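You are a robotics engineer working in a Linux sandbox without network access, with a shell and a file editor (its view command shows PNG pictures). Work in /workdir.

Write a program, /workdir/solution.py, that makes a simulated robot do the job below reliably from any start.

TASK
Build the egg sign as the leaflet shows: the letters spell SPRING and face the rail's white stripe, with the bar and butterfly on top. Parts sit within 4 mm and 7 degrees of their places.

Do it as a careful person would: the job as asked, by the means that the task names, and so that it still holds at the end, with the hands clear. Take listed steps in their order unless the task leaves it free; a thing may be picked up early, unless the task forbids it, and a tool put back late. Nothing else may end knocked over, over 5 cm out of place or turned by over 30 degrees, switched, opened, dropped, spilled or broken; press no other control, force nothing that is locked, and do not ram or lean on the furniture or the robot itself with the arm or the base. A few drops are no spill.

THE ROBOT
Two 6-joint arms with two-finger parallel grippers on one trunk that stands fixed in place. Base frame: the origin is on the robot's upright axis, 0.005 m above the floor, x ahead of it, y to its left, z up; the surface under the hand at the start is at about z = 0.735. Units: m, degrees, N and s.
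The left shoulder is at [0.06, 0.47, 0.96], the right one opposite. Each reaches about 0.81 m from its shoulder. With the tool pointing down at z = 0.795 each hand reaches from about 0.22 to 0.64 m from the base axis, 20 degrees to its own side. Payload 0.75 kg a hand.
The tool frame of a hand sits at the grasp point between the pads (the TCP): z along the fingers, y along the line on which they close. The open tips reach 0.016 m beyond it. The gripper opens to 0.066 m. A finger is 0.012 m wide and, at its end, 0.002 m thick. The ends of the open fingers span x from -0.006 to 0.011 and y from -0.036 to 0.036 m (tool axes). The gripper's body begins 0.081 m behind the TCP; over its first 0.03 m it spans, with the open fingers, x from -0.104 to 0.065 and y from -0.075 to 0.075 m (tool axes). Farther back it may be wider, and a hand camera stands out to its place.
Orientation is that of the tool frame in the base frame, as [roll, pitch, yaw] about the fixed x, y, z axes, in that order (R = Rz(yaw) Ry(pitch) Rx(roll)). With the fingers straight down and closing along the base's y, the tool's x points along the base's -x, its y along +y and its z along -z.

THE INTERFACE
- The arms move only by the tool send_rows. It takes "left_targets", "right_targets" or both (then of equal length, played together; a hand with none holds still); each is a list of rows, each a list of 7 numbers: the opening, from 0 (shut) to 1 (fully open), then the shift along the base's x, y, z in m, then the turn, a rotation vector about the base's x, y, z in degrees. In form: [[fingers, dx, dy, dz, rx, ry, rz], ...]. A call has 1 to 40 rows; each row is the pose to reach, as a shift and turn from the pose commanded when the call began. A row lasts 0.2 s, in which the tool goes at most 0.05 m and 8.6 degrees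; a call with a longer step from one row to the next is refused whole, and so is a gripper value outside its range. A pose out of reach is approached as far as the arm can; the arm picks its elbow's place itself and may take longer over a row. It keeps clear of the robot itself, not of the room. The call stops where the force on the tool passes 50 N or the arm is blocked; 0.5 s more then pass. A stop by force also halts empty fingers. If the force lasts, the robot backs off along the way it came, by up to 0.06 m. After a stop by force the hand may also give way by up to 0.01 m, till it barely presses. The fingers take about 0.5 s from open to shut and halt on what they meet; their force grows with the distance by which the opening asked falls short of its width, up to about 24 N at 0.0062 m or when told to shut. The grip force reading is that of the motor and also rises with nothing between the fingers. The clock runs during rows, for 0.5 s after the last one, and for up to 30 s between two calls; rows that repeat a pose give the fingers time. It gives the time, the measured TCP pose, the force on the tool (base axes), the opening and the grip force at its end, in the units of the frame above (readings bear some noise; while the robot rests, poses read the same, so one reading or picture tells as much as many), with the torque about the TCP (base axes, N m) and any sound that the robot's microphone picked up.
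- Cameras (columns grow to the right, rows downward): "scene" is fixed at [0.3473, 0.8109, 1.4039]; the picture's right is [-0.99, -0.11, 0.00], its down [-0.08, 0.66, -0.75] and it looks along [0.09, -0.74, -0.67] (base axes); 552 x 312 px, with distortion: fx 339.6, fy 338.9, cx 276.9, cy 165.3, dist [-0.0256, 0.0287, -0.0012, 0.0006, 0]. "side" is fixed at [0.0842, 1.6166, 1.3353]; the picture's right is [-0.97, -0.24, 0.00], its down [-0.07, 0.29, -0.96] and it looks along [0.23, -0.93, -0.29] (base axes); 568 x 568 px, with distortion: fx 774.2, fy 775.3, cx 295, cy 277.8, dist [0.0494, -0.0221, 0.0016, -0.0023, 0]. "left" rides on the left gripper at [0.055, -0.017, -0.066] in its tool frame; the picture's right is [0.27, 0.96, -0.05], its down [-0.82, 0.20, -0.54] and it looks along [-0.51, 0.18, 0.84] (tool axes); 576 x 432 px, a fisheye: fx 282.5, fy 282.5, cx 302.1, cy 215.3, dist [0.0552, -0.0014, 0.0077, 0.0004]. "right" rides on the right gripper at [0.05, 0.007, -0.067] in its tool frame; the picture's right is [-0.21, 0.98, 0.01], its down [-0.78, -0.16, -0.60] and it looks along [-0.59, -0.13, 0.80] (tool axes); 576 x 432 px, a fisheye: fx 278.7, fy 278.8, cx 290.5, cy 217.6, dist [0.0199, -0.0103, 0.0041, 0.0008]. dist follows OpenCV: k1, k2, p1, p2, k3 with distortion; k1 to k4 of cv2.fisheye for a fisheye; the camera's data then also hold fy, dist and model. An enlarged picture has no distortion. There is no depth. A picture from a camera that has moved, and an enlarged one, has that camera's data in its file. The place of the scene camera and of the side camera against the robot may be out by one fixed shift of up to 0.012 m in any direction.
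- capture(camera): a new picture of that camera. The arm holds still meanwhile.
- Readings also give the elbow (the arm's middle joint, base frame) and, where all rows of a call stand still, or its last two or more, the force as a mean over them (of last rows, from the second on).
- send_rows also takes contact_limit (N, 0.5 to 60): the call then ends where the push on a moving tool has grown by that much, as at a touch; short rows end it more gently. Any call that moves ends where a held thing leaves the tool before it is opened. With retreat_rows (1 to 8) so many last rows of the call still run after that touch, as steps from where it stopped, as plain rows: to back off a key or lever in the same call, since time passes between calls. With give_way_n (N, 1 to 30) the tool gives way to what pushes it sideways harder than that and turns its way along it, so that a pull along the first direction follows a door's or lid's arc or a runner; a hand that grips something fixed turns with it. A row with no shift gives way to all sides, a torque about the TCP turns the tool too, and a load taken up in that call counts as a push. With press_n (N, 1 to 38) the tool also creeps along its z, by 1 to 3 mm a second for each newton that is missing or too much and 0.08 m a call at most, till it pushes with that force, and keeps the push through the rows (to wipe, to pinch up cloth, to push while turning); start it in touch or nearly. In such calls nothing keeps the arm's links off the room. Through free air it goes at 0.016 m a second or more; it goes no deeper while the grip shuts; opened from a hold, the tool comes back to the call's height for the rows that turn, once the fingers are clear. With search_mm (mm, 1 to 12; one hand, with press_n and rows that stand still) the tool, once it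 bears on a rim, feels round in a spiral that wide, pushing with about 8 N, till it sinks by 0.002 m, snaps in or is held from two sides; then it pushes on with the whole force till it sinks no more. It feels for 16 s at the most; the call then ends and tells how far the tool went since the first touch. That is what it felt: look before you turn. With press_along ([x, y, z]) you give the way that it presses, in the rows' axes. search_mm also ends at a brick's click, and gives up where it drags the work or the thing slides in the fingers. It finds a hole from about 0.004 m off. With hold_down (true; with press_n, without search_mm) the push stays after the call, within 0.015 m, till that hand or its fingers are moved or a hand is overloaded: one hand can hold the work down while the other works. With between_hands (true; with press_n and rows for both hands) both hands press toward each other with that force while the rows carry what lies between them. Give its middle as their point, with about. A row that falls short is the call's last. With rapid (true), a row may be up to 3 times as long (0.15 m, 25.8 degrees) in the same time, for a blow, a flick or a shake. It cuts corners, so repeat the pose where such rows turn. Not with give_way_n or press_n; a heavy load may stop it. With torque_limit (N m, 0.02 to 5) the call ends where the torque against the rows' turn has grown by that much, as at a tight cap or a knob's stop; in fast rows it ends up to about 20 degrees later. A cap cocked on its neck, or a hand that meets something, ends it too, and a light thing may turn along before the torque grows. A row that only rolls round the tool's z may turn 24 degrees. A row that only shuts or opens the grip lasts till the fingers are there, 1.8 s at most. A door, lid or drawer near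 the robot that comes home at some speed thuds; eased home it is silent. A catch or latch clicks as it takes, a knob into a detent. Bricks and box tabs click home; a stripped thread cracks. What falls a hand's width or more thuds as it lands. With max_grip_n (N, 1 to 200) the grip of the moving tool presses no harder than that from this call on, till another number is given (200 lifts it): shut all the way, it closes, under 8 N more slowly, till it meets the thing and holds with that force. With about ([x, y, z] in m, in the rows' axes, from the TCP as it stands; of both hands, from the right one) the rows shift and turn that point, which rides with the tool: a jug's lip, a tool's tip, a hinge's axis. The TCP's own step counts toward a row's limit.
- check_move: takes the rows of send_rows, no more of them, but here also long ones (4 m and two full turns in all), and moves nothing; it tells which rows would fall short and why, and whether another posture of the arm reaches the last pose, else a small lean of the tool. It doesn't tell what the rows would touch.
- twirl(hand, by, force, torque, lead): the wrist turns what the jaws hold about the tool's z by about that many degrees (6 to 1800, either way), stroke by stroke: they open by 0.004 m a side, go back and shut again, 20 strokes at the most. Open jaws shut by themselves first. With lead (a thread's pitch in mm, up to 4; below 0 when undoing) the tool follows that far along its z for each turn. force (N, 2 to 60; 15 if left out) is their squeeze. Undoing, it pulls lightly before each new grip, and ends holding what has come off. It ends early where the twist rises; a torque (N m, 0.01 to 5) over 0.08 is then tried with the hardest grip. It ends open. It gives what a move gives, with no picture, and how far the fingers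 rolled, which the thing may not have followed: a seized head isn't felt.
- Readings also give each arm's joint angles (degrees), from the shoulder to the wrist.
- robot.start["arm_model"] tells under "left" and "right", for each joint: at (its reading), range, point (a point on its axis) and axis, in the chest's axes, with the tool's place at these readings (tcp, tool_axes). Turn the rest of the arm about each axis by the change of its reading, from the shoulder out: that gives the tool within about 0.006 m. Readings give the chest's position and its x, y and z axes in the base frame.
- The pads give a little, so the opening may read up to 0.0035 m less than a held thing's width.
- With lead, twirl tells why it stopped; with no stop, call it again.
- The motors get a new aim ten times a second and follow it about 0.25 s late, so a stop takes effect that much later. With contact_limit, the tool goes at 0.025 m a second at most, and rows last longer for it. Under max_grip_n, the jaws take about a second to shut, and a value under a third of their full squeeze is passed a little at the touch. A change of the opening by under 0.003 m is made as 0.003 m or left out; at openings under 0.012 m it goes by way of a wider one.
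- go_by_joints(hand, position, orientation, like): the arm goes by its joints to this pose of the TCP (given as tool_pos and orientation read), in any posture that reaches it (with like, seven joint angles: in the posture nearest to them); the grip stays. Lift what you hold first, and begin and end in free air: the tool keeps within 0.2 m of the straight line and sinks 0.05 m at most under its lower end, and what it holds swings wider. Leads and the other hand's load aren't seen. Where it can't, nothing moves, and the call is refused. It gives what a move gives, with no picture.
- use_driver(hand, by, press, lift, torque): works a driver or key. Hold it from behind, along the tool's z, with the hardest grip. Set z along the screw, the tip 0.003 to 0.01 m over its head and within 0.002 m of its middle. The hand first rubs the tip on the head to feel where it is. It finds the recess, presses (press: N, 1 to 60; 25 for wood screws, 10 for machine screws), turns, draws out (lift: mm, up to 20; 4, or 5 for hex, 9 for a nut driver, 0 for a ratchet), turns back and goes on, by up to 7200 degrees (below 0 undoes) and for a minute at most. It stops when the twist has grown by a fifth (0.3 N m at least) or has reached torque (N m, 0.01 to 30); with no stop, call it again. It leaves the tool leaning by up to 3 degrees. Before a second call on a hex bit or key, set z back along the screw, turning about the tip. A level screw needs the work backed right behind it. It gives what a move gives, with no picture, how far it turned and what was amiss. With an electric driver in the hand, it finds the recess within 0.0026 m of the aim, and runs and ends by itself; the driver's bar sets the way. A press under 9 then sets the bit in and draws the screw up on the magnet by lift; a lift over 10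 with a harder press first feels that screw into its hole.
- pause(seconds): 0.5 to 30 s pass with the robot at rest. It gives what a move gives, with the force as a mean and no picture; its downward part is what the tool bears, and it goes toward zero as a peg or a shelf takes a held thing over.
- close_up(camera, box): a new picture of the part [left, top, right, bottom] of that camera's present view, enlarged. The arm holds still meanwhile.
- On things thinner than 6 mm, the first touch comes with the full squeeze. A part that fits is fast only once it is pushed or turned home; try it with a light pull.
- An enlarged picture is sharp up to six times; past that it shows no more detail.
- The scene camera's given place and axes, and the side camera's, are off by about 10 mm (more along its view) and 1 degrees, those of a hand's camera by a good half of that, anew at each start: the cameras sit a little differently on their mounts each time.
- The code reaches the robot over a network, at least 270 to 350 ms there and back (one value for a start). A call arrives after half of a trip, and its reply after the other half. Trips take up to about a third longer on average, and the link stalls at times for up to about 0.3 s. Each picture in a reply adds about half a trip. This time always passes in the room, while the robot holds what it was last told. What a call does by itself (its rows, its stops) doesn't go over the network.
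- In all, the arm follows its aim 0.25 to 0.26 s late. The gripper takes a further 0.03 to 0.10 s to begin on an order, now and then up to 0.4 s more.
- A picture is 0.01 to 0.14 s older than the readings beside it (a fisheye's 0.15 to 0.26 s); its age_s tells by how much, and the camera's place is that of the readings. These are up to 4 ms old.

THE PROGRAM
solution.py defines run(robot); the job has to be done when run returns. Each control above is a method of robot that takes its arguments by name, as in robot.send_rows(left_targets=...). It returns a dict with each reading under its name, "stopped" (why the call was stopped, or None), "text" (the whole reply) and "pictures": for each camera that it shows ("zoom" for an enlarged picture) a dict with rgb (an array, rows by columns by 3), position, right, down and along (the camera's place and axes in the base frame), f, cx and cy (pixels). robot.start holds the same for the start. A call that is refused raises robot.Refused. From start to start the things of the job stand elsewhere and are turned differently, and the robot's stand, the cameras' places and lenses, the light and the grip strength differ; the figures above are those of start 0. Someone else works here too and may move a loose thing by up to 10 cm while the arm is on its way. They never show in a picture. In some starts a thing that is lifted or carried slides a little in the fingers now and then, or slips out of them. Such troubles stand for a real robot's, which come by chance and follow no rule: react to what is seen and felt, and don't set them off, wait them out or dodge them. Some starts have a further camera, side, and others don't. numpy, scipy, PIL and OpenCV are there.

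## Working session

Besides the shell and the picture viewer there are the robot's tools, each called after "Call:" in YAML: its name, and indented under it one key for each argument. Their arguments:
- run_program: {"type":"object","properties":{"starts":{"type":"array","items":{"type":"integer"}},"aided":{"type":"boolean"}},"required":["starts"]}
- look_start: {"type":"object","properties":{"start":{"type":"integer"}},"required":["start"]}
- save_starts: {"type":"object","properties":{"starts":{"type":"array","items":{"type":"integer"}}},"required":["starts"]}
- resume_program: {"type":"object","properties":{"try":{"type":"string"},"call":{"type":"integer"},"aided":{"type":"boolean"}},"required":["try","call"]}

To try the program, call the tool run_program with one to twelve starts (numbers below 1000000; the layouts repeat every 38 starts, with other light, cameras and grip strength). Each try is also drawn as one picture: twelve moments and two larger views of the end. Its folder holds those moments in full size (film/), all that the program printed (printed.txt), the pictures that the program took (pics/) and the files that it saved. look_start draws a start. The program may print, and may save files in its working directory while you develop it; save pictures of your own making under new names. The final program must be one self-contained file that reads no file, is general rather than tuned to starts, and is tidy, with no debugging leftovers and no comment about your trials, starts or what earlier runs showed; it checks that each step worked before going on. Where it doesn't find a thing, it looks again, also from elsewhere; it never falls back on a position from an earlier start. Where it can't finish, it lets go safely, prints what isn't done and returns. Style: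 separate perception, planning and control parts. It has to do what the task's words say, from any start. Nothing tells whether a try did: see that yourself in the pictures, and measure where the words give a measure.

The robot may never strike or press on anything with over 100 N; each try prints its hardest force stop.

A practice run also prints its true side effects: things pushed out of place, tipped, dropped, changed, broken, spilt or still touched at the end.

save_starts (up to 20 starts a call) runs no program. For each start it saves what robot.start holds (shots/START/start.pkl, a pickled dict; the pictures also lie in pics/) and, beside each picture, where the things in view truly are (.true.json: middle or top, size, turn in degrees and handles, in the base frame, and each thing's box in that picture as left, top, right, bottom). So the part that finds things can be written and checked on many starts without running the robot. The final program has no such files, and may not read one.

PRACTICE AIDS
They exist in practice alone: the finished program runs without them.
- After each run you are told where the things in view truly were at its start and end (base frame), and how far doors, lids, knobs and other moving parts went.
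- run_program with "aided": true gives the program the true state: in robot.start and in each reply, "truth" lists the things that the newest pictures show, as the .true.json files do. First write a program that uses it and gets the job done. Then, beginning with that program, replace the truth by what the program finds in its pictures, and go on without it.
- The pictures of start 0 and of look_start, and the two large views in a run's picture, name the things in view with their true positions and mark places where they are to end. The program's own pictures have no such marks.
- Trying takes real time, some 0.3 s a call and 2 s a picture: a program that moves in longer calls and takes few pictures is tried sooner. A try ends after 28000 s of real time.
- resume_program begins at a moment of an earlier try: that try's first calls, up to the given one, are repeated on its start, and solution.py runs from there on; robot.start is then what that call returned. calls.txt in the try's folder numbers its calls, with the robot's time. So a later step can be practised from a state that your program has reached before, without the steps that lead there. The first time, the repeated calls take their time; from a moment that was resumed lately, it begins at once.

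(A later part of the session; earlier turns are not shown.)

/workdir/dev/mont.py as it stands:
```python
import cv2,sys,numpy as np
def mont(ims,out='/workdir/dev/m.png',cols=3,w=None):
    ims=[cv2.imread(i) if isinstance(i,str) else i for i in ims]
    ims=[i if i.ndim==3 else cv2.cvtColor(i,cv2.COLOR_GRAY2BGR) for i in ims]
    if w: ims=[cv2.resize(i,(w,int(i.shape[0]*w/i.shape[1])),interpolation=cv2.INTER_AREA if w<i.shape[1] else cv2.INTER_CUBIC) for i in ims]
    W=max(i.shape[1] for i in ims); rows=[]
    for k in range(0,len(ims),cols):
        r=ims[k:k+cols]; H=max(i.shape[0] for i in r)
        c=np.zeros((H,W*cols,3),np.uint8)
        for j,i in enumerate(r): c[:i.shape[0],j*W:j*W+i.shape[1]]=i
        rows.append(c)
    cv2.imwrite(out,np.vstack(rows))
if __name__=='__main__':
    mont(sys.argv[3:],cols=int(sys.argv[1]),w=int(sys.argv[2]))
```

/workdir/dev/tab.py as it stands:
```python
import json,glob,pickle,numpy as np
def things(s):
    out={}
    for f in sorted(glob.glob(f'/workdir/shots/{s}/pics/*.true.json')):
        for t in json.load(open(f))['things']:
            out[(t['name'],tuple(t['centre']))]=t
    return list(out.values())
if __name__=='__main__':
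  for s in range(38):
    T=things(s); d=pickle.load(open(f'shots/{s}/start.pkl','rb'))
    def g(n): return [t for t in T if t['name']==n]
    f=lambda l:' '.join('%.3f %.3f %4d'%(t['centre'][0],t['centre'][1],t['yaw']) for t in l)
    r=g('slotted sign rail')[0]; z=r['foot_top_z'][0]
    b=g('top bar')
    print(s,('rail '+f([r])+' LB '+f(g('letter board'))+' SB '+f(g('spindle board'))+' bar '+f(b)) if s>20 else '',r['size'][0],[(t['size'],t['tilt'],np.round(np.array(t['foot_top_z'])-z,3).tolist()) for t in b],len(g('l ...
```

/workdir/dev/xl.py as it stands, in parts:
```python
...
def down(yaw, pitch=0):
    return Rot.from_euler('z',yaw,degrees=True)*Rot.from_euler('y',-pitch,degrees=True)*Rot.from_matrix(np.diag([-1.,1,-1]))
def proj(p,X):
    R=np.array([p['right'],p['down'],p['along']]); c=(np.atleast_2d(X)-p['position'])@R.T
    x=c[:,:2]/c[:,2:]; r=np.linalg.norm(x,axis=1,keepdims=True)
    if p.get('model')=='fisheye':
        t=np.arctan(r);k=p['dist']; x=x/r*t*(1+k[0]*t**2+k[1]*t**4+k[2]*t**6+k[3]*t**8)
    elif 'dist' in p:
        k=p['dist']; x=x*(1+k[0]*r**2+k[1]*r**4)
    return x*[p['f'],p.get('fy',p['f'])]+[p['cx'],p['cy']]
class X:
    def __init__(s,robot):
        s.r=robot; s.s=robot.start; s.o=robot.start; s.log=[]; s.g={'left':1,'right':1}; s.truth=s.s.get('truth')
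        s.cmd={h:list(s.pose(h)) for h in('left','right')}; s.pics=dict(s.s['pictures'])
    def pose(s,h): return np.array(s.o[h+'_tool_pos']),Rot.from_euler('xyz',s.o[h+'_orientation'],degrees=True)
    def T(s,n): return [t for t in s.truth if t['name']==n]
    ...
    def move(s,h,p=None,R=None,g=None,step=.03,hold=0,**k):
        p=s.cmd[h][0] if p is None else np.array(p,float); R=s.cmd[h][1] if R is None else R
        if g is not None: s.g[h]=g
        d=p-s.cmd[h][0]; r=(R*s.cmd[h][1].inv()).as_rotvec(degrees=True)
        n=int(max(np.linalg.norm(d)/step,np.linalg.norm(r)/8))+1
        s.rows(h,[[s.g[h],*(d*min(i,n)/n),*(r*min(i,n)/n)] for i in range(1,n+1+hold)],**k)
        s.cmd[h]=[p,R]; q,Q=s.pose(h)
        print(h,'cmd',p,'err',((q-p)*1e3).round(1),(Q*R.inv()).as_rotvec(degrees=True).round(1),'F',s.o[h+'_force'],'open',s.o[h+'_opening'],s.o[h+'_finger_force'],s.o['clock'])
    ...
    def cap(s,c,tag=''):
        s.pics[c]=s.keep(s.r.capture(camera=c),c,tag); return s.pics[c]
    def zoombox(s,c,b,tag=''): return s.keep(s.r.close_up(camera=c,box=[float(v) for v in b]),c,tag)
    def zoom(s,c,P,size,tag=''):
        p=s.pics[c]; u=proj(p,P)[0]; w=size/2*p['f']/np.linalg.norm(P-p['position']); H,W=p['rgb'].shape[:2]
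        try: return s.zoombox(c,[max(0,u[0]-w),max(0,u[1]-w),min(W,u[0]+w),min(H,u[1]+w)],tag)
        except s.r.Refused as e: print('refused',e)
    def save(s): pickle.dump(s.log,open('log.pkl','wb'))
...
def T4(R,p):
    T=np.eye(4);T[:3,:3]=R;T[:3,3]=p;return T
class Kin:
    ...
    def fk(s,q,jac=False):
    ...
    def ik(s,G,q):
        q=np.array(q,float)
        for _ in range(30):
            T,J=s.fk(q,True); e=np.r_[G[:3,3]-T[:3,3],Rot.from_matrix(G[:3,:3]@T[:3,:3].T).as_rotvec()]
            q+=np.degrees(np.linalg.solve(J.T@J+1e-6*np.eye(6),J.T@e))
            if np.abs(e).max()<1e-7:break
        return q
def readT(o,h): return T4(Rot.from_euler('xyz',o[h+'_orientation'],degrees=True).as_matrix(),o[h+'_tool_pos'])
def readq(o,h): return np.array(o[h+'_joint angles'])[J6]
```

Call:
run_program:
  starts: [0]
  aided: true

```text
start 0: the program ran to its end; ended at 366 s after 336 calls; force stops 0; side effects: none; picture: runs/006_start0/film.png
truly, at the start (base frame, m): slotted sign rail middle [0.473, 0.08, 0.749], turned -149.0 degrees; top bar middle [0.44, 0.433, 0.759], turned 170.0 degrees; wooden butterfly middle [0.534, 0.336, 0.788], turned -99.0 degrees; beaded spindle middle [0.334, 0.367, 0.815], turned -84.0 degrees; beaded spindle middle [0.429, 0.352, 0.815], turned 118.0 degrees; letter egg middle [0.447, -0.198, 0.783], turned -91.0 degrees; letter egg middle [0.319, -0.195, 0.783], turned -96.0 degrees; letter egg middle [0.316, -0.352, 0.783], turned -91.0 degrees; letter egg middle [0.445, -0.277, 0.783], turned -91.0 degrees; letter egg middle [0.317, -0.274, 0.783], turned 89.0 degrees; letter egg middle [0.443, -0.356, 0.783], turned 89.0 degrees; letter board middle [0.392, -0.276, 0.748], turned -91.0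 degrees; spindle board middle [0.456, 0.386, 0.751], turned -99.0 degrees; spray bottle middle [0.668, -0.303, 0.87], turned -35.0 degrees
truly, at the end (base frame, m): slotted sign rail middle [0.473, 0.08, 0.749], turned -149.0 degrees; top bar middle [0.44, 0.433, 0.759], turned 170.0 degrees; wooden butterfly middle [0.534, 0.336, 0.788], turned -99.0 degrees; beaded spindle middle [0.334, 0.367, 0.815], turned -84.0 degrees; beaded spindle middle [0.429, 0.352, 0.815], turned 118.0 degrees; letter egg middle [0.447, -0.198, 0.783], turned -91.0 degrees; letter egg middle [0.319, -0.195, 0.783], turned -96.0 degrees; letter egg middle [0.316, -0.352, 0.783], turned -91.0 degrees; letter egg middle [0.445, -0.277, 0.783], turned -91.0 degrees; letter egg middle [0.317, -0.274, 0.783], turned 89.0 degrees; letter egg middle [0.443, -0.356, 0.783], turned 89.0 degrees; spindle board middle [0.456, 0.386, 0.751], turned -99.0 degrees
n 0.0659 0.1 297.6
left cmd [0.4448 0.1209 0.8667] err [-133.9  -63.8   35. ] [-7.5 -7.4 12.2] F [2.2, -3.0, 0.2] open 0.0659 0.0 300.3
left cmd [0.535  0.1298 0.8816] err [-139.5  -64.4   39.5] [-13.1  -7.6   6.3] F [-2.5, 3.5, -0.2] open 0.0659 0.1 302.6
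left cmd [0.4459 0.1059 0.875 ] err [-132.6  -65.8   31. ] [  3.3 -12.4  10.8] F [1.7, -3.3, -0.3] open 0.0659 0.0 305.9
left cmd [0.5409 0.1599 0.8878] err [-138.1  -64.1   38.4] [ -3.  -11.1  12.2] F [-2.9, 2.8, -1.1] open 0.0659 0.0 308.3
left cmd [0.4381 0.1002 0.8878] err [-138.3  -62.2   37.5] [ -0.2 -14.    8.5] F [-1.7, 3.7, 0.5] open 0.0659 0.0 311.1
left cmd [ 0.3306 -0.0289  0.9449] err [-86.2  -5.2   9.3] [ 15.9  -8.1 -23.6] F [-0.8, 3.0, -0.9] open 0.0659 0.0 313.4
left cmd [0.4429 0.0515 0.8803] err [-88.2  -4.4  13.2] [ -7.4  17.9 -20.2] F [-2.8, 4.0, -0.4] open 0.0659 0.0 319.3
left cmd [0.5685 0.1477 0.85  ] err [-88.3  -3.7   1.7] [ -3.  -18.1 -20.2] F [3.9, -2.9, -1.3] open 0.0659 0.0 324.3
left cmd [0.4764 0.1156 0.9447] err [-82.4  -4.1   5.1] [-17.2  -8.2 -18.1] F [2.4, -2.1, -0.6] open 0.0659 0.1 327.4
left cmd [0.4362 0.1132 0.9004] err [-83.    1.3   8.5] [-17.1  -7.2 -18.3] F [3.4, -2.1, -0.8] open 0.0659 0.1 329.8
left cmd [0.5464 0.1453 0.9634] err [-87.7  -4.   10.4] [-13.6  -0.4 -24.4] F [-2.8, 2.1, -1.2] open 0.0659 0.1 332.3
left cmd [0.4213 0.0988 0.9256] err [-83.3  -3.8  12.9] [ 13.9 -16.  -18.6] F [0.6, -2.4, 0.6] open 0.0659 0.1 336.3
left cmd [0.4211 0.0632 0.9418] err [-87.6  -3.2  13.8] [  7.3 -17.3 -21. ] F [-1.1, 2.8, 0.0] open 0.0659 0.0 338.5
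left cmd [0.4742 0.1294 0.909 ] err [-88.1  -4.7  12.6] [-17.8   0.7 -20.9] F [-3.2, 1.7, -0.6] open 0.0659 0.0 343.5
left cmd [0.4516 0.1304 0.9728] err [-86.7  -2.5   4. ] [-11.8   4.6 -24.7] F [0.3, -0.6, -0.8] open 0.0659 0.1 345.9
left cmd [0.336  0.0702 0.9125] err [-84.   -2.9  12.1] [ -4.8 -19.8 -18.5] F [0.7, -2.2, 0.0] open 0.0659 0.1 349.3
left cmd [0.3791 0.0798 0.9158] err [-90.3  -2.4  13.2] [-12.1  -4.8 -23.9] F [-1.6, 2.7, -0.5] open 0.0659 0.0 352.0
left cmd [0.583  0.1319 0.9458] err [-90.   -4.7   7.4] [-10.5 -13.  -23.4] F [-1.8, 2.8, -1.4] open 0.0659 0.0 355.0
left cmd [0.4559 0.0561 0.8542] err [-90.5  -2.5   2.4] [-16.3  11.7 -20.4] F [3.6, -3.4, -1.3] open 0.0659 0.1 358.5
left cmd [0.5621 0.167  0.9446] err [-90.   -5.6  -0.4] [-17.2  -8.5 -20.8] F [2.2, -1.9, -0.2] open 0.0659 0.1 361.6
left cmd [0.3  0.4  1.08] err [-88.   -8.   18.7] [  3.2 -16.8 -23.5] F [0.8, -0.3, 1.1] open 0.0659 0.1 365.5
```

Call:
save_starts:
  starts: [38,41,79,68]

```text
shots/38: start.pkl, pics/000_scene.true.json, pics/000_right.true.json, pics/000_left.true.json, pics/000_side.true.json
shots/41: start.pkl, pics/000_scene.true.json, pics/000_right.true.json, pics/000_left.true.json, pics/000_side.true.json
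shots/79: start.pkl, pics/000_scene.true.json, pics/000_right.true.json, pics/000_left.true.json, pics/000_side.true.json
shots/68: start.pkl, pics/000_scene.true.json, pics/000_right.true.json, pics/000_left.true.json, pics/000_side.true.json
```

```bash
cd /workdir; python3 - <<'E'
import sys,pickle;sys.path.insert(0,'dev')
from xl import *
from tab import things
for s in (0,38,3,41,79,30,68):
    print(s,[(t['name'][:7],t['centre'],t['size'][0],t['yaw'],t['tilt']) for t in things(s) if t['name'] in('top bar','slotted sign rail')])
rec=pickle.load(open('runs/006_start0/rec.pkl','rb'))
for j in range(6):
    r=[a for a in rec if a[0]==j]; q0=r[-1][1][j]
    print(j,round(q0,1)); print(' cmd ',' '.join('%5.2f'%(a[1][j]-q0) for a in r)); print(' read',' '.join('%5.2f'%(a[2][j]-q0) for a in r))
L=pickle.load(open('runs/006_start0/log.pkl','rb'))
for l in L:
    t=l['read']['text']; ex=[a for a in t.split('\n') if not a.startswith(('clock','left_','right_','chest')) and 'joints allow' not in a]
    if ex: print(l['cam'],ex,l['read'][l['cam']+'_joint angles'],[k for k in l['read'] if k not in L[0]['read']])
E
```

```text
0 [('slotted', [0.473, 0.08, 0.749], 0.362, -149.0, 0), ('top bar', [0.44, 0.433, 0.759], 0.357, 170.0, 0)]
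38 [('slotted', [0.473, 0.08, 0.749], 0.362, -149.0, 0), ('top bar', [0.44, 0.433, 0.759], 0.357, 170.0, 0)]
3 [('slotted', [0.418, 0.047, 0.747], 0.347, -71.0, 0), ('top bar', [0.432, 0.51, 0.746], 0.343, -21.0, 90)]
41 [('slotted', [0.418, 0.047, 0.747], 0.347, -71.0, 0), ('top bar', [0.423, 0.529, 0.746], 0.343, -21.0, 90)]
79 [('slotted', [0.418, 0.047, 0.747], 0.347, -71.0, 0), ('top bar', [0.406, 0.513, 0.741], 0.343, -19.0, 180)]
30 [('slotted', [0.51, 0.038, 0.754], 0.367, -175.0, 0), ('top bar', [0.481, 0.381, 0.762], 0.363, -12.0, 28)]
68 [('slotted', [0.51, 0.038, 0.754], 0.367, -175.0, 0), ('top bar', [0.48, 0.382, 0.76], 0.363, -13.0, 15)]
0 52.8
 cmd   0.50  1.00  1.50  2.00  1.67  1.33  1.00  0.67  0.33  0.00 -0.33 -0.67 -1.00 -1.33 -1.67 -2.00 -1.67 -1.33 -1.00 -0.67 -0.33  0.00  0.33  0.67  1.00  1.33  1.67  2.00  0.00
 read -0.08  0.78  1.42  1.99  1.98  1.88  1.52  1.00  0.79  0.25 -0.11 -0.47 -0.97 -1.28 -1.84 -2.27 -2.29 -2.11 -1.61 -1.33 -0.95 -0.50  0.09  0.33  0.78  1.23  1.66  2.10  0.37
1 90.6
 cmd   0.50  1.00  1.50  2.00  1.67  1.33  1.00  0.67  0.33  0.00 -0.33 -0.67 -1.00 -1.33 -1.67 -2.00 -1.67 -1.33 -1.00 -0.67 -0.33  0.00  0.33  0.67  1.00  1.33  1.67  2.00  0.00
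 read  5.69  5.89  6.82  7.14  7.17  7.15  6.97  6.94  6.32  6.03  5.92  5.53  4.74  4.31  3.96  3.44  3.40  3.75  3.75  3.92  3.94  4.45  4.98  5.18  6.04  6.20  6.43  6.91  6.37
2 -31.3
 cmd   0.62  1.25  1.88  2.50  2.08  1.67  1.25  0.83  0.42  0.00 -0.42 -0.83 -1.25 -1.67 -2.08 -2.50 -2.08 -1.67 -1.25 -0.83 -0.42  0.00  0.42  0.83  1.25  1.67  2.08  2.50  0.00
 read -31.58 -31.49 -31.39 -31.01 -30.78 -30.77 -30.80 -30.80 -30.73 -30.77 -30.93 -30.98 -31.29 -31.29 -31.73 -31.78 -31.67 -31.72 -31.72 -31.69 -31.69 -31.71 -31.49 -31.44 -31.33 -31.35 -31.22 -31.13 -31.21
3 0.0
 cmd   1.25  2.50  3.75  5.00  4.17  3.33  2.50  1.67  0.83  0.00 -0.83 -1.67 -2.50 -3.33 -4.17 -5.00 -4.17 -3.33 -2.50 -1.67 -0.83  0.00  0.83  1.67  2.50  3.33  4.17  5.00  0.00
 read  2.42  4.13  6.26  8.40  7.98  6.89  5.58  3.74  2.30  1.12 -0.32 -1.34 -2.98 -4.05 -5.22 -6.57 -6.56 -5.36 -3.68 -2.50 -1.42  0.28  1.35  2.69  4.27  5.49  6.65  8.12  1.09
4 120.7
 cmd   1.00  2.00  3.00  4.00  3.33  2.67  2.00  1.33  0.67  0.00 -0.67 -1.33 -2.00 -2.67 -3.33 -4.00 -3.33 -2.67 -2.00 -1.33 -0.67  0.00  0.67  1.33  2.00  2.67  3.33  4.00  0.00
 read 27.69 29.29 29.64 30.70 30.65 30.01 29.29 28.65 27.93 27.11 26.45 25.75 25.10 24.73 23.95 23.38 23.97 24.59 25.24 25.66 25.95 27.17 27.69 28.23 29.03 29.81 30.27 30.80 27.53
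5 21.8
 cmd   1.25  2.50  3.75  5.00  4.17  3.33  2.50  1.67  0.83  0.00 -0.83 -1.67 -2.50 -3.33 -4.17 -5.00 -4.17 -3.33 -2.50 -1.67 -0.83  0.00  0.83  1.67  2.50  3.33  4.17  5.00  0.00
 read 15.06 16.09 17.62 18.71 18.61 18.08 17.03 16.04 15.27 14.77 13.62 12.89 11.83 11.11 10.26  9.08  9.75 10.40 11.59 12.12 12.72 13.97 14.40 15.43 16.51 16.91 17.96 18.36 14.73
right ['right hand out of reach, approached as far as the arm can: row 4 (row 4: the arm is stretched; short by 0.018 m and 5.0 degrees)'] [50.8, 53.4, 0.0, 21.4, 5.4, 120.2, 17.2] ['right hand out of reach, approached as far as the arm can']
right ['right hand out of reach, approached as far as the arm can: row 4 (row 4: the arm is stretched; short by 0.018 m and 5.0 degrees)'] [50.8, 53.4, 0.0, 21.4, 5.4, 120.2, 17.2] ['right hand out of reach, approached as far as the arm can']
right ['right hand out of reach, approached as far as the arm can: row 17 (row 17: the arm is stretched; short by 0.008 m and 5.0 degrees)'] [54.0, 61.1, 0.0, 15.8, -4.8, 100.9, 102.1] ['right hand out of reach, approached as far as the arm can']
right ['right hand out of reach, approached as far as the arm can: row 7 (row 7: the arm is stretched; short by 0.004 m and 1.0 degrees)'] [55.3, 60.6, 0.0, 15.6, -11.1, 100.6, 9.2] ['right hand out of reach, approached as far as the arm can']
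right ['right hand out of reach, approached as far as the arm can: row 5 (row 5: the arm is stretched; short by 0.009 m and 3.0 degrees)'] [50.7, 55.0, 0.0, 16.4, -2.4, 104.6, -39.7] ['right hand out of reach, approached as far as the arm can']
left ['left hand out of reach, approached as far as the arm can: row 6 (row 6: the arm is stretched; short by 0.016 m and 2.0 degrees)'] [45.3, 64.3, 0.0, 16.5, 1.7, 111.8, 20.1] ['left hand out of reach, approached as far as the arm can', "left joints allow a turn about the tool's z of"]
left ['left hand out of reach, approached as far as the arm can: row 5 (row 5: the arm is stretched; short by 0.004 m and 1.0 degrees)'] [76.3, 58.7, 0.0, 17.0, -19.5, 116.5, 87.6] ['left hand out of reach, approached as far as the arm can', "left joints allow a turn about the tool's z of"]
left ['left hand out of reach, approached as far as the arm can: row 8 (row 8: the arm is stretched; short by 0.005 m and 1.0 degrees)'] [37.8, 57.3, 0.0, 17.3, 1.7, 111.6, -5.3] ['left hand out of reach, approached as far as the arm can', "left joints allow a turn about the tool's z of"]
```

```bash
cd /workdir; cat > dev/top.py <<'E'
import sys,pickle;sys.path.insert(0,'/workdir/dev')
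from xl import *
from tab import things
from mont import mont
ims=[];res=.005
xs=np.arange(1.0,.1,-res); ys=np.arange(.7,-.65,-res)
px=lambda x,y:(int((.7-y)/res),int((1.0-x)/res))
for s in range(38):
    d=pickle.load(open(f'shots/{s}/start.pkl','rb'));T=things(s);r=[t for t in T if 'rail' in t['name']][0];z=r['foot_top_z'][0]
    G=np.stack(np.broadcast_arrays(xs[:,None],ys[None],z),-1); best=None
    for c in('scene','side'):
        if c not in d['pictures']: continue
        p=d['pictures'][c];u=proj(p,G.reshape(-1,3)).reshape(*G.shape[:2],2).astype('f4')
        im=cv2.remap(p['rgb'][...,::-1],u[...,0],u[...,1],cv2.INTER_LINEAR)
        best=im if best is None else np.where(best.max(2,keepdims=True)<65,im,best)
    im=best.copy()
    for y in(.47,-.47): cv2.circle(im,px(.06,y),int(.585/res),(0,200,0),1)
    for t in T:
        if t['name'] in('slotted sign rail','letter board','spindle board','top bar'):
            b=cv2.boxPoints(((t['centre'][0],t['centre'][1]),tuple(t['size'][:2]),t['yaw'])); cv2.polylines(im,[np.array([px(*q) for q in b])],True,(0,0,255))
    for x in (.3,.4): cv2.line(im,px(x,.03),px(x,-.03),(255,0,0))
    cv2.putText(im,str(s),(3,14),0,.5,(0,255,255),1); ims.append(im)
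    D=lambda n,y:' '.join('%.2f'%v for v in sorted(np.hypot(t['centre'][0]-.06,t['centre'][1]-y) for t in T if t['name']==n)[-2:])
    print(s,'egg',D('letter egg',-.47),'fly',D('wooden butterfly',.47),'bar',D('top bar',.47),end=' | ' if s%2==0 else '\n')
mont(ims,cols=7)
E
python3 dev/top.py
cat > solution.py <<'E'
import sys; sys.path.insert(0,'/workdir/dev')
from xl import *
def run(robot):
    x=X(robot); h='left'; K=Kin(x.s,h)
    x.move('right',[.3,-.4,1.05])
    x.move(h,[.42,.12,.87],down(31,-10),g=1)
    q0=K.ik(T4(x.cmd[h][1].as_matrix(),x.cmd[h][0]),readq(x.o,h)); rec=[]
    for j in range(6):
        amp=[2,2,2.5,5,4,5][j]
        for k,a in enumerate(np.r_[np.linspace(0,1,5)[1:],np.linspace(1,-1,13)[1:],np.linspace(-1,1,13)[1:],0]):
            q=q0.copy();q[j]+=a*amp;T=K.fk(q)
            x.move(h,T[:3,3],Rot.from_matrix(T[:3,:3]))
            rec.append((j,q,K.ik(readT(x.o,h),q),{k:v for k,v in x.o.items() if k!='pictures'}))
            if k%3==0: x.cap(h,f'j{j}')
    pickle.dump(rec,open('rec.pkl','wb'))
    rng=np.random.default_rng(0);n=0
    while n<24:
        yaw=rng.uniform(-130,70); t=rng.uniform(-.12,.12)
        c=np.array([.473,.08,.763])+t*np.array([.857,.515,0]); R=down(yaw,rng.uniform(-25,10))*Rot.from_euler('x',rng.uniform(-20,20),degrees=True)
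        p=c-R.apply([-.3,0,.95])*rng.uniform(.06,.22)
        if np.linalg.norm(p-R.apply([0,0,.2])-[.06,.47,.96])>.57: continue
        x.move(h,p,R); x.cap(h,'rand'); n+=1
        if n%4==0: x.zoombox(h,[140,30,430,280],'z'); x.zoom(h,c,.09,'z')
    c=np.array([.473,.08,.763]);u=np.array([.857,.515,0]);v=np.array([-.515,.857,0])
    x.move(h,c+v*.075+[0,0,.1],down(121)); x.move(h,c+v*.075+[0,0,.0],step=.01); x.cap('side')
    for i in range(1,7): x.move(h,c+v*(.075-.02*i),down(121,-3*i),step=.004)
    x.cap('side');print(x.T('slotted sign rail'))
    x.move(h,c+[-.05,0.05,.15])
    x.save()
E
```

```text
0 egg 0.43 0.47 fly 0.49 bar 0.38 | 1 egg 0.45 0.47 fly 0.54 bar 0.44
2 egg 0.45 0.46 fly 0.51 bar 0.37 | 3 egg 0.43 0.46 fly 0.48 bar 0.37
4 egg 0.45 0.48 fly 0.58 bar 0.45 | 5 egg 0.41 0.43 fly 0.53 bar 0.45
6 egg 0.55 0.57 fly 0.54 bar 0.64 | 7 egg 0.42 0.42 fly 0.64 bar 0.52
8 egg 0.39 0.41 fly 0.62 bar 0.52 | 9 egg 0.44 0.47 fly 0.58 bar 0.47
10 egg 0.41 0.45 fly 0.64 bar 0.49 | 11 egg 0.49 0.52 fly 0.46 bar 0.53
12 egg 0.46 0.49 fly 0.46 bar 0.34 | 13 egg 0.44 0.47 fly 0.59 bar 0.49
14 egg 0.43 0.47 fly 0.59 bar 0.44 | 15 egg 0.50 0.54 fly 0.51 bar 0.41
16 egg 0.50 0.52 fly 0.49 bar 0.38 | 17 egg 0.45 0.45 fly 0.40 bar 0.37
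18 egg 0.57 0.59 fly 0.56 bar 0.44 | 19 egg 0.56 0.59 fly 0.62 bar 0.51
20 egg 0.52 0.53 fly 0.53 bar 0.41 | 21 egg 0.58 0.60 fly 0.58 bar 0.45
22 egg 0.58 0.61 fly 0.66 bar 0.58 | 23 egg 0.51 0.52 fly 0.57 bar 0.48
24 egg 0.50 0.55 fly 0.62 bar 0.53 | 25 egg 0.44 0.48 fly 0.53 bar 0.47
26 egg 0.38 0.42 fly 0.62 bar 0.51 | 27 egg 0.59 0.60 fly 0.59 bar 0.48
28 egg 0.43 0.47 fly 0.54 bar 0.44 | 29 egg 0.41 0.45 fly 0.64 bar 0.52
30 egg 0.49 0.52 fly 0.58 bar 0.43 | 31 egg 0.56 0.60 fly 0.53 bar 0.53
32 egg 0.50 0.56 fly 0.54 bar 0.52 | 33 egg 0.63 0.65 fly 0.56 bar 0.61
34 egg 0.47 0.51 fly 0.48 bar 0.42 | 35 egg 0.48 0.53 fly 0.44 bar 0.33
36 egg 0.51 0.56 fly 0.48 bar 0.36 | 37 egg 0.46 0.48 fly 0.64 bar 0.70
```

View /workdir/dev/m.png

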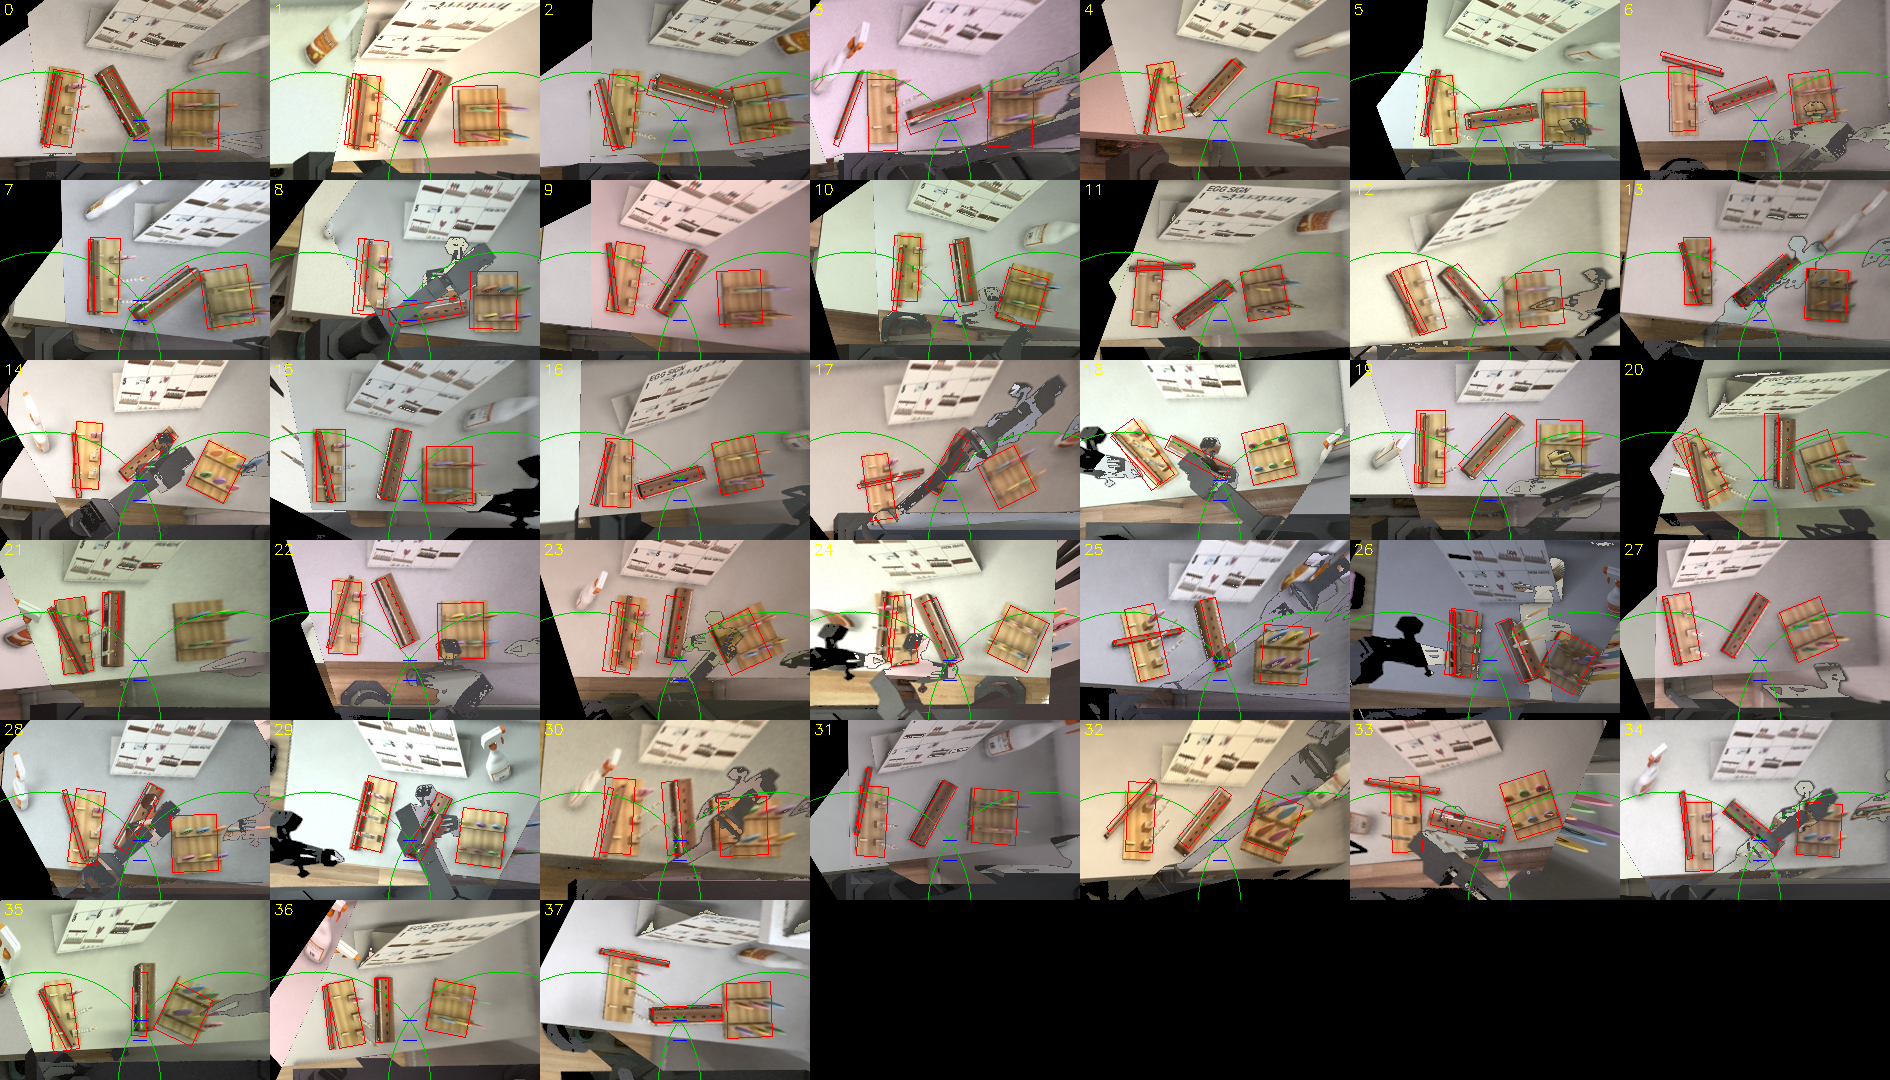

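Call:
run_program:
  starts: [0]
  aided: true

```text
start 0: the program ran to its end; ended at 316 s after 307 calls; force stops 0; side effects: none; picture: runs/008_start0/film.png
truly, at the start (base frame, m): slotted sign rail middle [0.473, 0.08, 0.749], turned -149.0 degrees; top bar middle [0.44, 0.433, 0.759], turned 170.0 degrees; wooden butterfly middle [0.534, 0.336, 0.788], turned -99.0 degrees; beaded spindle middle [0.334, 0.367, 0.815], turned -84.0 degrees; beaded spindle middle [0.429, 0.352, 0.815], turned 118.0 degrees; letter egg middle [0.447, -0.198, 0.783], turned -91.0 degrees; letter egg middle [0.319, -0.195, 0.783], turned -96.0 degrees; letter egg middle [0.316, -0.352, 0.783], turned -91.0 degrees; letter egg middle [0.445, -0.277, 0.783], turned -91.0 degrees; letter egg middle [0.317, -0.274, 0.783], turned 89.0 degrees; letter egg middle [0.443, -0.356, 0.783], turned 89.0 degrees; letter board middle [0.392, -0.276, 0.748], turned -91.0 degrees; spindle board middle [0.456, 0.386, 0.751], turned -99.0 degrees; spray bottle middle [0.668, -0.303, 0.87], turned -35.0 degrees
truly, at the end (base frame, m): slotted sign rail middle [0.525, 0.009, 0.749], turned -145.0 degrees; top bar middle [0.44, 0.433, 0.759], turned 170.0 degrees; wooden butterfly middle [0.534, 0.336, 0.788], turned -99.0 degrees; beaded spindle middle [0.334, 0.367, 0.815], turned -84.0 degrees; beaded spindle middle [0.429, 0.352, 0.815], turned 118.0 degrees; letter egg middle [0.447, -0.198, 0.783], turned -91.0 degrees; letter egg middle [0.319, -0.195, 0.783], turned -96.0 degrees; letter egg middle [0.316, -0.352, 0.783], turned -91.0 degrees; letter egg middle [0.445, -0.277, 0.783], turned -91.0 degrees; letter egg middle [0.317, -0.274, 0.783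], turned 89.0 degrees; letter egg middle [0.443, -0.356, 0.783], turned 89.0 degrees; spindle board middle [0.456, 0.386, 0.751], turned -99.0 degrees; letter board middle [0.392, -0.276, 0.748], turned -91.0 degrees; egg sign leaflet middle [0.811, 0.034, 0.868], turned -99.0 degrees; spray bottle middle [0.668, -0.303, 0.87], turned -35.0 degrees
F [-2.3, 2.0, 0.2] open 0.0659 0.2 254.4
left cmd [0.4385 0.0798 0.8747] err [-3.5  3.7 -2.6] [-0.3  0.9 -0.5] F [-3.7, 4.0, -0.7] open 0.0659 0.1 257.3
left cmd [0.4385 0.115  0.8885] err [-4.4  2.8 -4.4] [0.2 1.6 0.2] F [-3.4, 2.5, 0.0] open 0.0659 0.1 260.3
left cmd [0.4152 0.1013 0.9164] err [ -2.8   4.4 -12.6] [1.2 0.6 0. ] F [0.7, -0.1, -1.1] open 0.0659 0.0 264.2
left cmd [0.4132 0.0682 0.9354] err [-4.5  2.8 -3.1] [ 1.2 -0.5 -0.2] F [-3.1, 2.9, -0.2] open 0.0659 0.1 266.4
left cmd [0.4649 0.1287 0.9013] err [ -3.4  -0.6 -12.3] [0.6 3.  0. ] F [2.7, -3.2, -0.1] open 0.0659 0.1 272.3
left cmd [0.4208 0.1261 0.9671] err [-1.  -2.1 -7.8] [ 0.3  2.8 -0.6] F [3.2, -2.3, -0.3] open 0.0659 0.0 274.2
left cmd [0.3352 0.0791 0.8998] err [-0.6  3.2 -8.8] [ 0.7  0.6 -0.4] F [2.0, -2.9, -1.2] open 0.0659 0.0 277.7
left cmd [0.3637 0.0674 0.9057] err [-2.4  4.5 -3. ] [-0.3  1.6  0.7] F [-1.5, 4.1, 0.2] open 0.0659 0.2 280.7
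left cmd [0.4486 0.0862 0.8349] err [-0.9  1.2  1.8] [ 0.1 -0.6 -0.4] F [0.0, 0.7, 0.6] open 0.0659 0.1 285.2
left cmd [0.3355 0.06   0.9662] err [ -0.8   2.5 -13.8] [0.9 1.3 0.5] F [1.1, 0.2, -1.7] open 0.0659 0.1 287.7
left cmd [0.4206 0.1239 0.8824] err [-2.4  2.4  4.5] [-0.3  0.6  0.3] F [-0.4, -0.6, 0.5] open 0.0659 0.0 290.3
left cmd [0.4701 0.1224 0.965 ] err [ -0.5   4.8 -12.1] [1.5 0.6 0.5] F [-1.9, 1.4, -0.9] open 0.0659 0.1 294.8
left cmd [0.4344 0.1443 0.863 ] err [-1.8  4.8  0.1] [ 2.   0.4 -0.2] F [-2.2, 3.3, 0.3] open 0.0659 0.1 298.7
left cmd [0.4344 0.1443 0.763 ] err [-1.7  1.8  3.4] [ 1.6  0.1 -0. ] F [0.3, -0.5, 0.7] open 0.0659 0.0 301.6
left cmd [0.4447 0.1271 0.763 ] err [-3.7  7.2 -0.3] [2.1 0.7 0.5] F [-1.8, 2.5, 0.5] open 0.0659 0.0 303.9
left cmd [0.455 0.11  0.763] err [-3.5  9.2 -2. ] [2.5 0.9 0.2] F [-3.2, 4.1, 1.8] open 0.0659 0.0 305.7
left cmd [0.4653 0.0929 0.763 ] err [-3.9  9.5 -3.6] [2.6 1.1 0.3] F [-4.5, 4.9, 1.5] open 0.0659 0.1 307.6
left cmd [0.4756 0.0757 0.763 ] err [-3.  10.6 -3.9] [2.4 1.  0.7] F [-4.5, 4.8, 2.0] open 0.0659 0.0 309.4
left cmd [0.4859 0.0586 0.763 ] err [-2.4 11.4 -4.2] [2.7 1.3 0.8] F [-4.0, 4.8, 2.3] open 0.0659 0.0 311.2
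left cmd [0.4962 0.0414 0.763 ] err [-2.8 12.4 -3.5] [2.7 0.9 0.8] F [-6.3, 8.0, 3.9] open 0.0659 0.1 313.2
[{'name': 'slotted sign rail', 'centre': [0.524, 0.009, 0.749], 'size': [0.362, 0.08, 0.028], 'yaw': -145.0, 'tilt': 0, 'foot_top_z': [0.735, 0.763]}]
left cmd [0.423 0.13  0.913] err [-3.2 -1.2 -8.1] [2.4 0.8 0.2] F [3.0, -2.5, 0.2] open 0.0659 0.0 315.9
```

```bash
cd /workdir; python3 - <<'E'
import sys,pickle;sys.path.insert(0,'dev')
from xl import *
from mont import mont
rec=pickle.load(open('runs/008_start0/rec.pkl','rb'))
for j in range(6):
    r=[a for a in rec if a[0]==j]; q0=r[-1][1][j]
    print(j,round(q0,1),'step',round(r[5][1][j]-r[4][1][j],2)); print(' err',' '.join('%.2f'%(a[2][j]-a[1][j])+(' |' if i in(3,15,27) else '') for i,a in enumerate(r)))
print(np.array([a[2]-a[1] for a in rec])[58::6].round(2).T)
L=pickle.load(open('runs/008_start0/log.pkl','rb'))
z=[i for i,l in enumerate(L) if l['tag']=='z']
mont([L[i]['pic']['rgb'][...,::-1] for i in [z[0]-1,z[0],z[1],z[4]-1,z[4],z[5]]],cols=3,w=480)
C=[]
for s in list(range(38)):
    d=pickle.load(open(f'shots/{s}/start.pkl','rb'))
    for h in('left','right'):
        p=d['pictures'][h];c=np.linalg.inv(readT(d,h))@T4(np.array([p['right'],p['down'],p['along']]).T,p['position'])
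        C.append(np.r_[c[:3,3],c[:3,2],c[0,0],p['f'],d[h+'_tool_pos'][0],abs(d[h+'_tool_pos'][1]),d[h+'_tool_pos'][2]])
print(np.percentile(C,[0,10,50,90,100],axis=0))
E
```

```text
0 40.4 step -0.33
 err 0.12 -0.22 0.04 -0.26 | 0.08 0.40 0.65 0.59 0.66 0.43 0.56 0.60 0.51 0.54 0.78 0.65 | 0.32 0.00 -0.22 -0.10 -0.01 -0.18 -0.22 -0.39 -0.41 -0.24 -0.08 -0.25 | 0.35
1 37.0 step -0.33
 err -1.13 -1.18 -1.12 -0.92 | -0.56 -0.29 0.04 0.38 0.69 0.98 0.81 0.89 0.83 0.88 1.00 0.95 | 0.67 0.35 -0.03 -0.33 -0.62 -0.95 -1.03 -0.95 -1.09 -1.24 -0.93 -0.99 | 0.76
2 71.8 step -0.42
 err 0.99 0.69 1.00 0.80 | 1.23 1.64 1.54 1.68 1.70 1.42 1.21 1.41 1.52 1.54 1.29 1.22 | 0.89 0.89 1.03 0.91 1.19 1.02 0.95 1.14 1.03 1.05 1.18 0.92 | 2.00
3 9.9 step -0.83
 err -0.55 -0.78 -0.93 -0.58 | -0.27 -0.34 -0.27 -0.19 -0.35 -0.23 -0.20 -0.47 -0.41 -0.29 -0.23 -0.09 | -0.53 -0.67 -0.59 -0.45 -0.45 -0.64 -0.64 -0.85 -0.89 -0.80 -0.77 -0.88 | -0.18
4 74.6 step -0.67
 err -0.40 -0.72 -1.03 -0.96 | -0.15 -0.43 -0.23 -0.35 -0.50 -1.03 -0.25 -0.25 -0.46 -0.46 -0.34 -0.20 | -0.85 -0.99 -1.01 -0.70 -1.13 -1.09 -0.86 -1.01 -0.76 -1.03 -0.56 -0.59 | -0.43
5 68.5 step -0.83
 err 0.16 -0.02 0.02 -0.03 | 0.73 0.41 0.96 0.63 0.81 0.54 0.76 1.00 0.84 0.93 0.78 0.48 | -0.23 0.15 0.02 -0.16 0.02 -0.15 0.08 0.02 -0.12 -0.01 -0.25 0.09 | 0.79
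[[ 0.28  0.23  0.3   0.25  0.28  0.27  0.26  0.26  0.28  0.27  0.29  0.27  0.27  0.24  0.27  0.27  0.26  0.26  0.29  0.26]
 [ 0.6   0.31  0.28  0.27  0.35  0.34  0.36  0.27  0.27  0.29  0.33  0.29  0.32  0.32  0.26  0.26  0.34  0.28  0.28  0.31]
 [ 0.99  1.54  1.52  1.03  1.03  1.88  1.26  1.34  1.17  1.28  1.18  1.02  1.27  1.36  1.31  1.34  1.17  1.29  1.27  1.2 ]
 [-0.5  -0.57 -0.55 -0.44 -0.5  -0.78 -0.19 -0.29 -0.45 -0.8  -0.42 -0.41 -0.41 -0.31 -0.43 -0.48 -0.49 -0.38 -0.43 -0.52]
 [-0.68 -0.43 -0.49 -0.87 -0.76 -0.87 -0.87 -0.76 -0.73 -0.43 -1.03 -0.5  -0.34 -1.13 -0.56 -0.69 -0.64 -0.35 -0.86 -0.83]
 [ 0.25  0.27  0.36  0.16  0.18  0.36  0.44  0.38  0.27  0.17  0.41  0.35  0.41  0.35  0.37 -0.03  0.54  0.48 -0.15  0.09]]
[[  0.0443  -0.019   -0.0675  -0.6526  -0.2255   0.7489  -0.346  275.4      0.2601   0.0197   0.9483]
 [  0.0456  -0.0168  -0.0666  -0.6357  -0.1742   0.7571  -0.2965 283.35     0.3076   0.0756   0.9735]
 [  0.0505   0.001   -0.0644  -0.5809   0.0065   0.8014   0.0145 299.4      0.3419   0.1415   1.0181]
 [  0.0541   0.0178  -0.0614  -0.5201   0.2024   0.8404   0.3199 316.4      0.4005   0.2722   1.0705]
 [  0.0596   0.0199  -0.0581  -0.5025   0.2234   0.8509   0.3626 324.       0.4555   0.6632   1.0845]]
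```

View /workdir/dev/m.png

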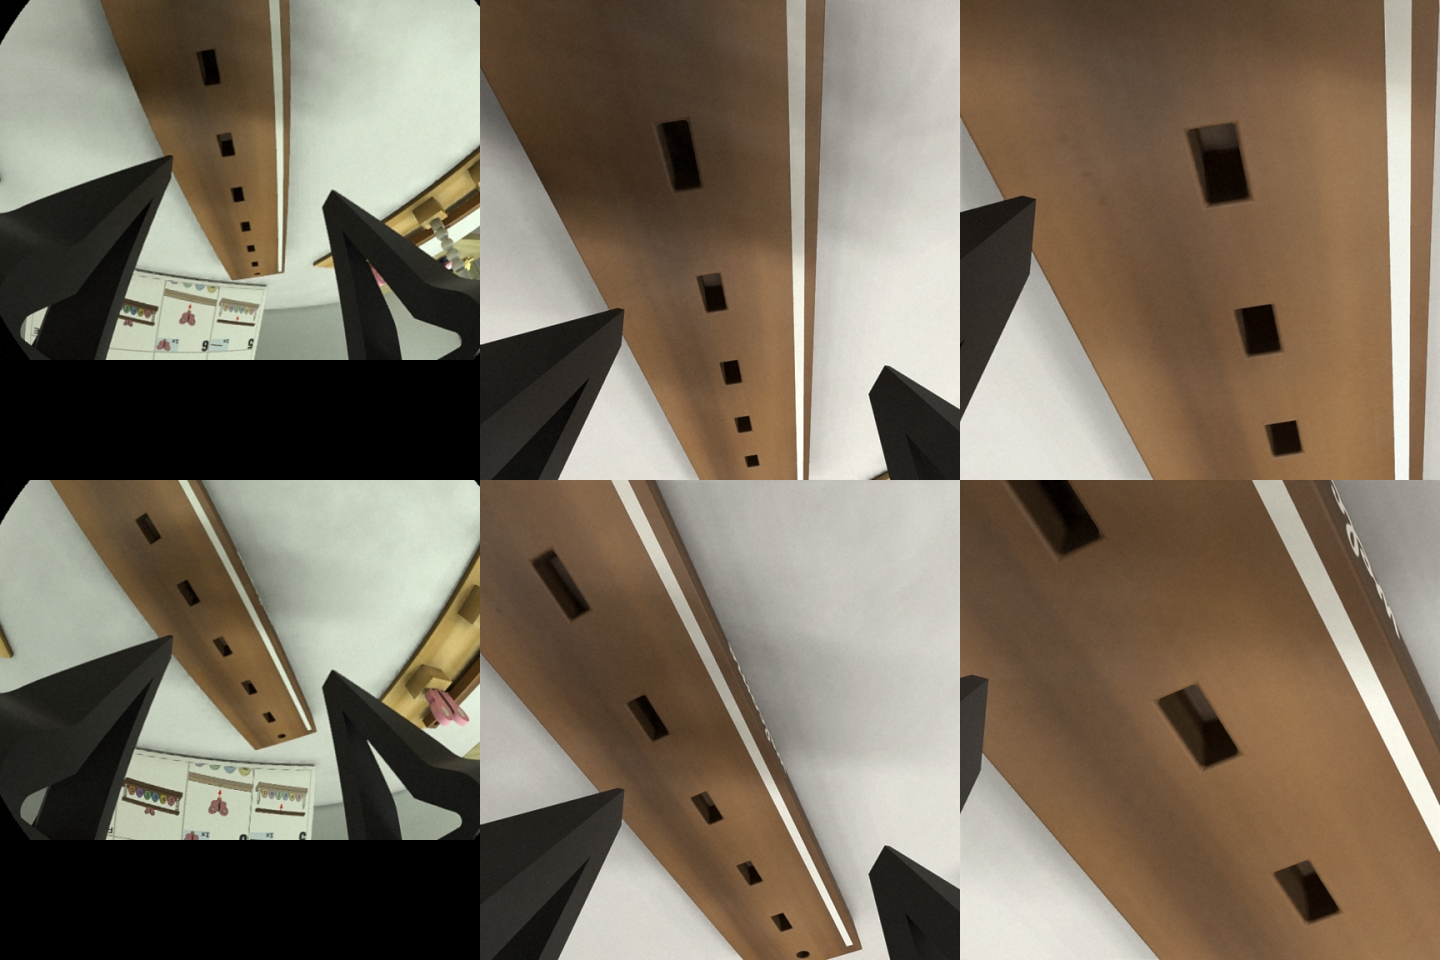

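```bash
mkdir -p /workdir/src; cd /workdir; cat > src/a_head.py <<'E'
"""Builds the egg sign: six letter eggs and two spindles in the rail, then the bar and the butterfly.

The file has five parts:
  geometry    poses and the shapes of the kit and of the hand
  control     the arms: kinematics, friction compensation, moves
  perception  fits the shapes to the edges in the pictures, which also calibrates the arms
  planning    grasps, viewpoints and where to slide the work so that it can be reached
  task        the steps of the leaflet, each one checked by looking
Lengths are in metres and angles in radians.
"""
import itertools

import cv2
import numpy as np
from scipy import ndimage
from scipy.optimize import linear_sum_assignment
from scipy.spatial import ConvexHull
from scipy.spatial.transform import Rotation

MM = 0.001
DEG = np.pi / 180
X, Y, Z = np.eye(3)


class Trouble(Exception):
    """A step did not work."""


# ====================================================================== geometry: poses

def pose(rotation=None, position=(0, 0, 0)):
    result = np.eye(4)
    if rotation is not None:
        result[:3, :3] = rotation
    result[:3, 3] = position
    return result


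def shift(x=0.0, y=0.0, z=0.0):
    return pose(None, (x, y, z))


def turn(vector):
    return pose(cv2.Rodrigues(np.array(vector, float))[0])


def flat_pose(x, y, yaw, z=0.0):
    return shift(x, y, z) @ turn(Z * yaw)


def from_twist(twist):
    return pose(cv2.Rodrigues(np.array(twist[3:], float))[0], twist[:3])


def inverse(T):
    return np.linalg.inv(T)


def carry(T, points):
    return np.asarray(points, float) @ T[:3, :3].T + T[:3, 3]


def rotation_vector(R):
    return Rotation.from_matrix(R[..., :3, :3]).as_rotvec()


def difference(goal, now):
    """The shift and the turn, in the outer axes, that lead from one pose to the other."""
    return np.r_[goal[:3, 3] - now[:3, 3], rotation_vector(goal[:3, :3] @ now[:3, :3].T)]


def moved(T, step):
    return pose(turn(step[3:])[:3, :3] @ T[:3, :3], T[:3, 3] + step[:3])


def between(start, end, fraction):
    return moved(start, difference(end, start) * fraction)


def yaw_of(T):
    return np.arctan2(T[1, 0], T[0, 0])


def wrap(angle):
    return (angle + np.pi) % (2 * np.pi) - np.pi


def norm(vectors):
    return np.linalg.norm(vectors, axis=-1)


def unit(vectors):
    vectors = np.asarray(vectors, float)
    return vectors / np.maximum(norm(vectors), 1e-12)[..., None]


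class Frame:
    """A pose that may ride on another one."""

    def __init__(self, local=None, parent=None):
        self.local = np.eye(4) if local is None else local
        self.parent = parent

    @property
    def pose(self):
        return self.local if self.parent is None else self.parent.pose @ self.local

    @property
    def position(self):
        return self.pose[:3, 3]

    def put(self, T, parent=None):
        self.parent = parent
        self.local = T if parent is None else inverse(parent.pose) @ T

E
python3 - <<'E'
import sys,pickle;sys.path.insert(0,'/workdir/dev')
from xl import *
from mont import mont
L=pickle.load(open('/workdir/runs/005_start0/log.pkl','rb'))
s=.362/.34
def rect(p,o,ex,ez,w,h0,h1,k=8):
    a=np.arange(-w,w,1/k);b=np.arange(h1,h0,-1/k)
    G=np.array(o)+(a[None,:,None]*np.array(ex)+b[:,None,None]*np.array(ez))*s*1e-3
    u=proj(p,G.reshape(-1,3)).reshape(*G.shape[:2],2).astype('f4');im=cv2.remap(np.ascontiguousarray(p['rgb'][...,::-1]),u[...,0],u[...,1],cv2.INTER_CUBIC)
    for x in range(-w,w,5):
        for z in range(h0,h1,5): cv2.circle(im,(int((x+w)*k),int((h1-z)*k)),2 if x%10==0 and z%10==0 else 1,(255,0,0) if x and z else (0,255,0),-1)
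    return im
t=np.radians(4);t2=np.radians(0)
mont([rect(L[6]['pic'],[.446,-.196,.841],[-np.cos(t),0,-np.sin(t)],[-np.sin(t),0,np.cos(t)],40,-50,50),rect(L[14]['pic'],[.528,.342,.848],[-.996,.087,0],[0,0,1],40,-50,50),rect(L[22]['pic'],[.425,.36,.876],[-.97,-.24,0],[0,0,1],30,-80,80,5)],cols=3)
E
```

```text
(no output)
```

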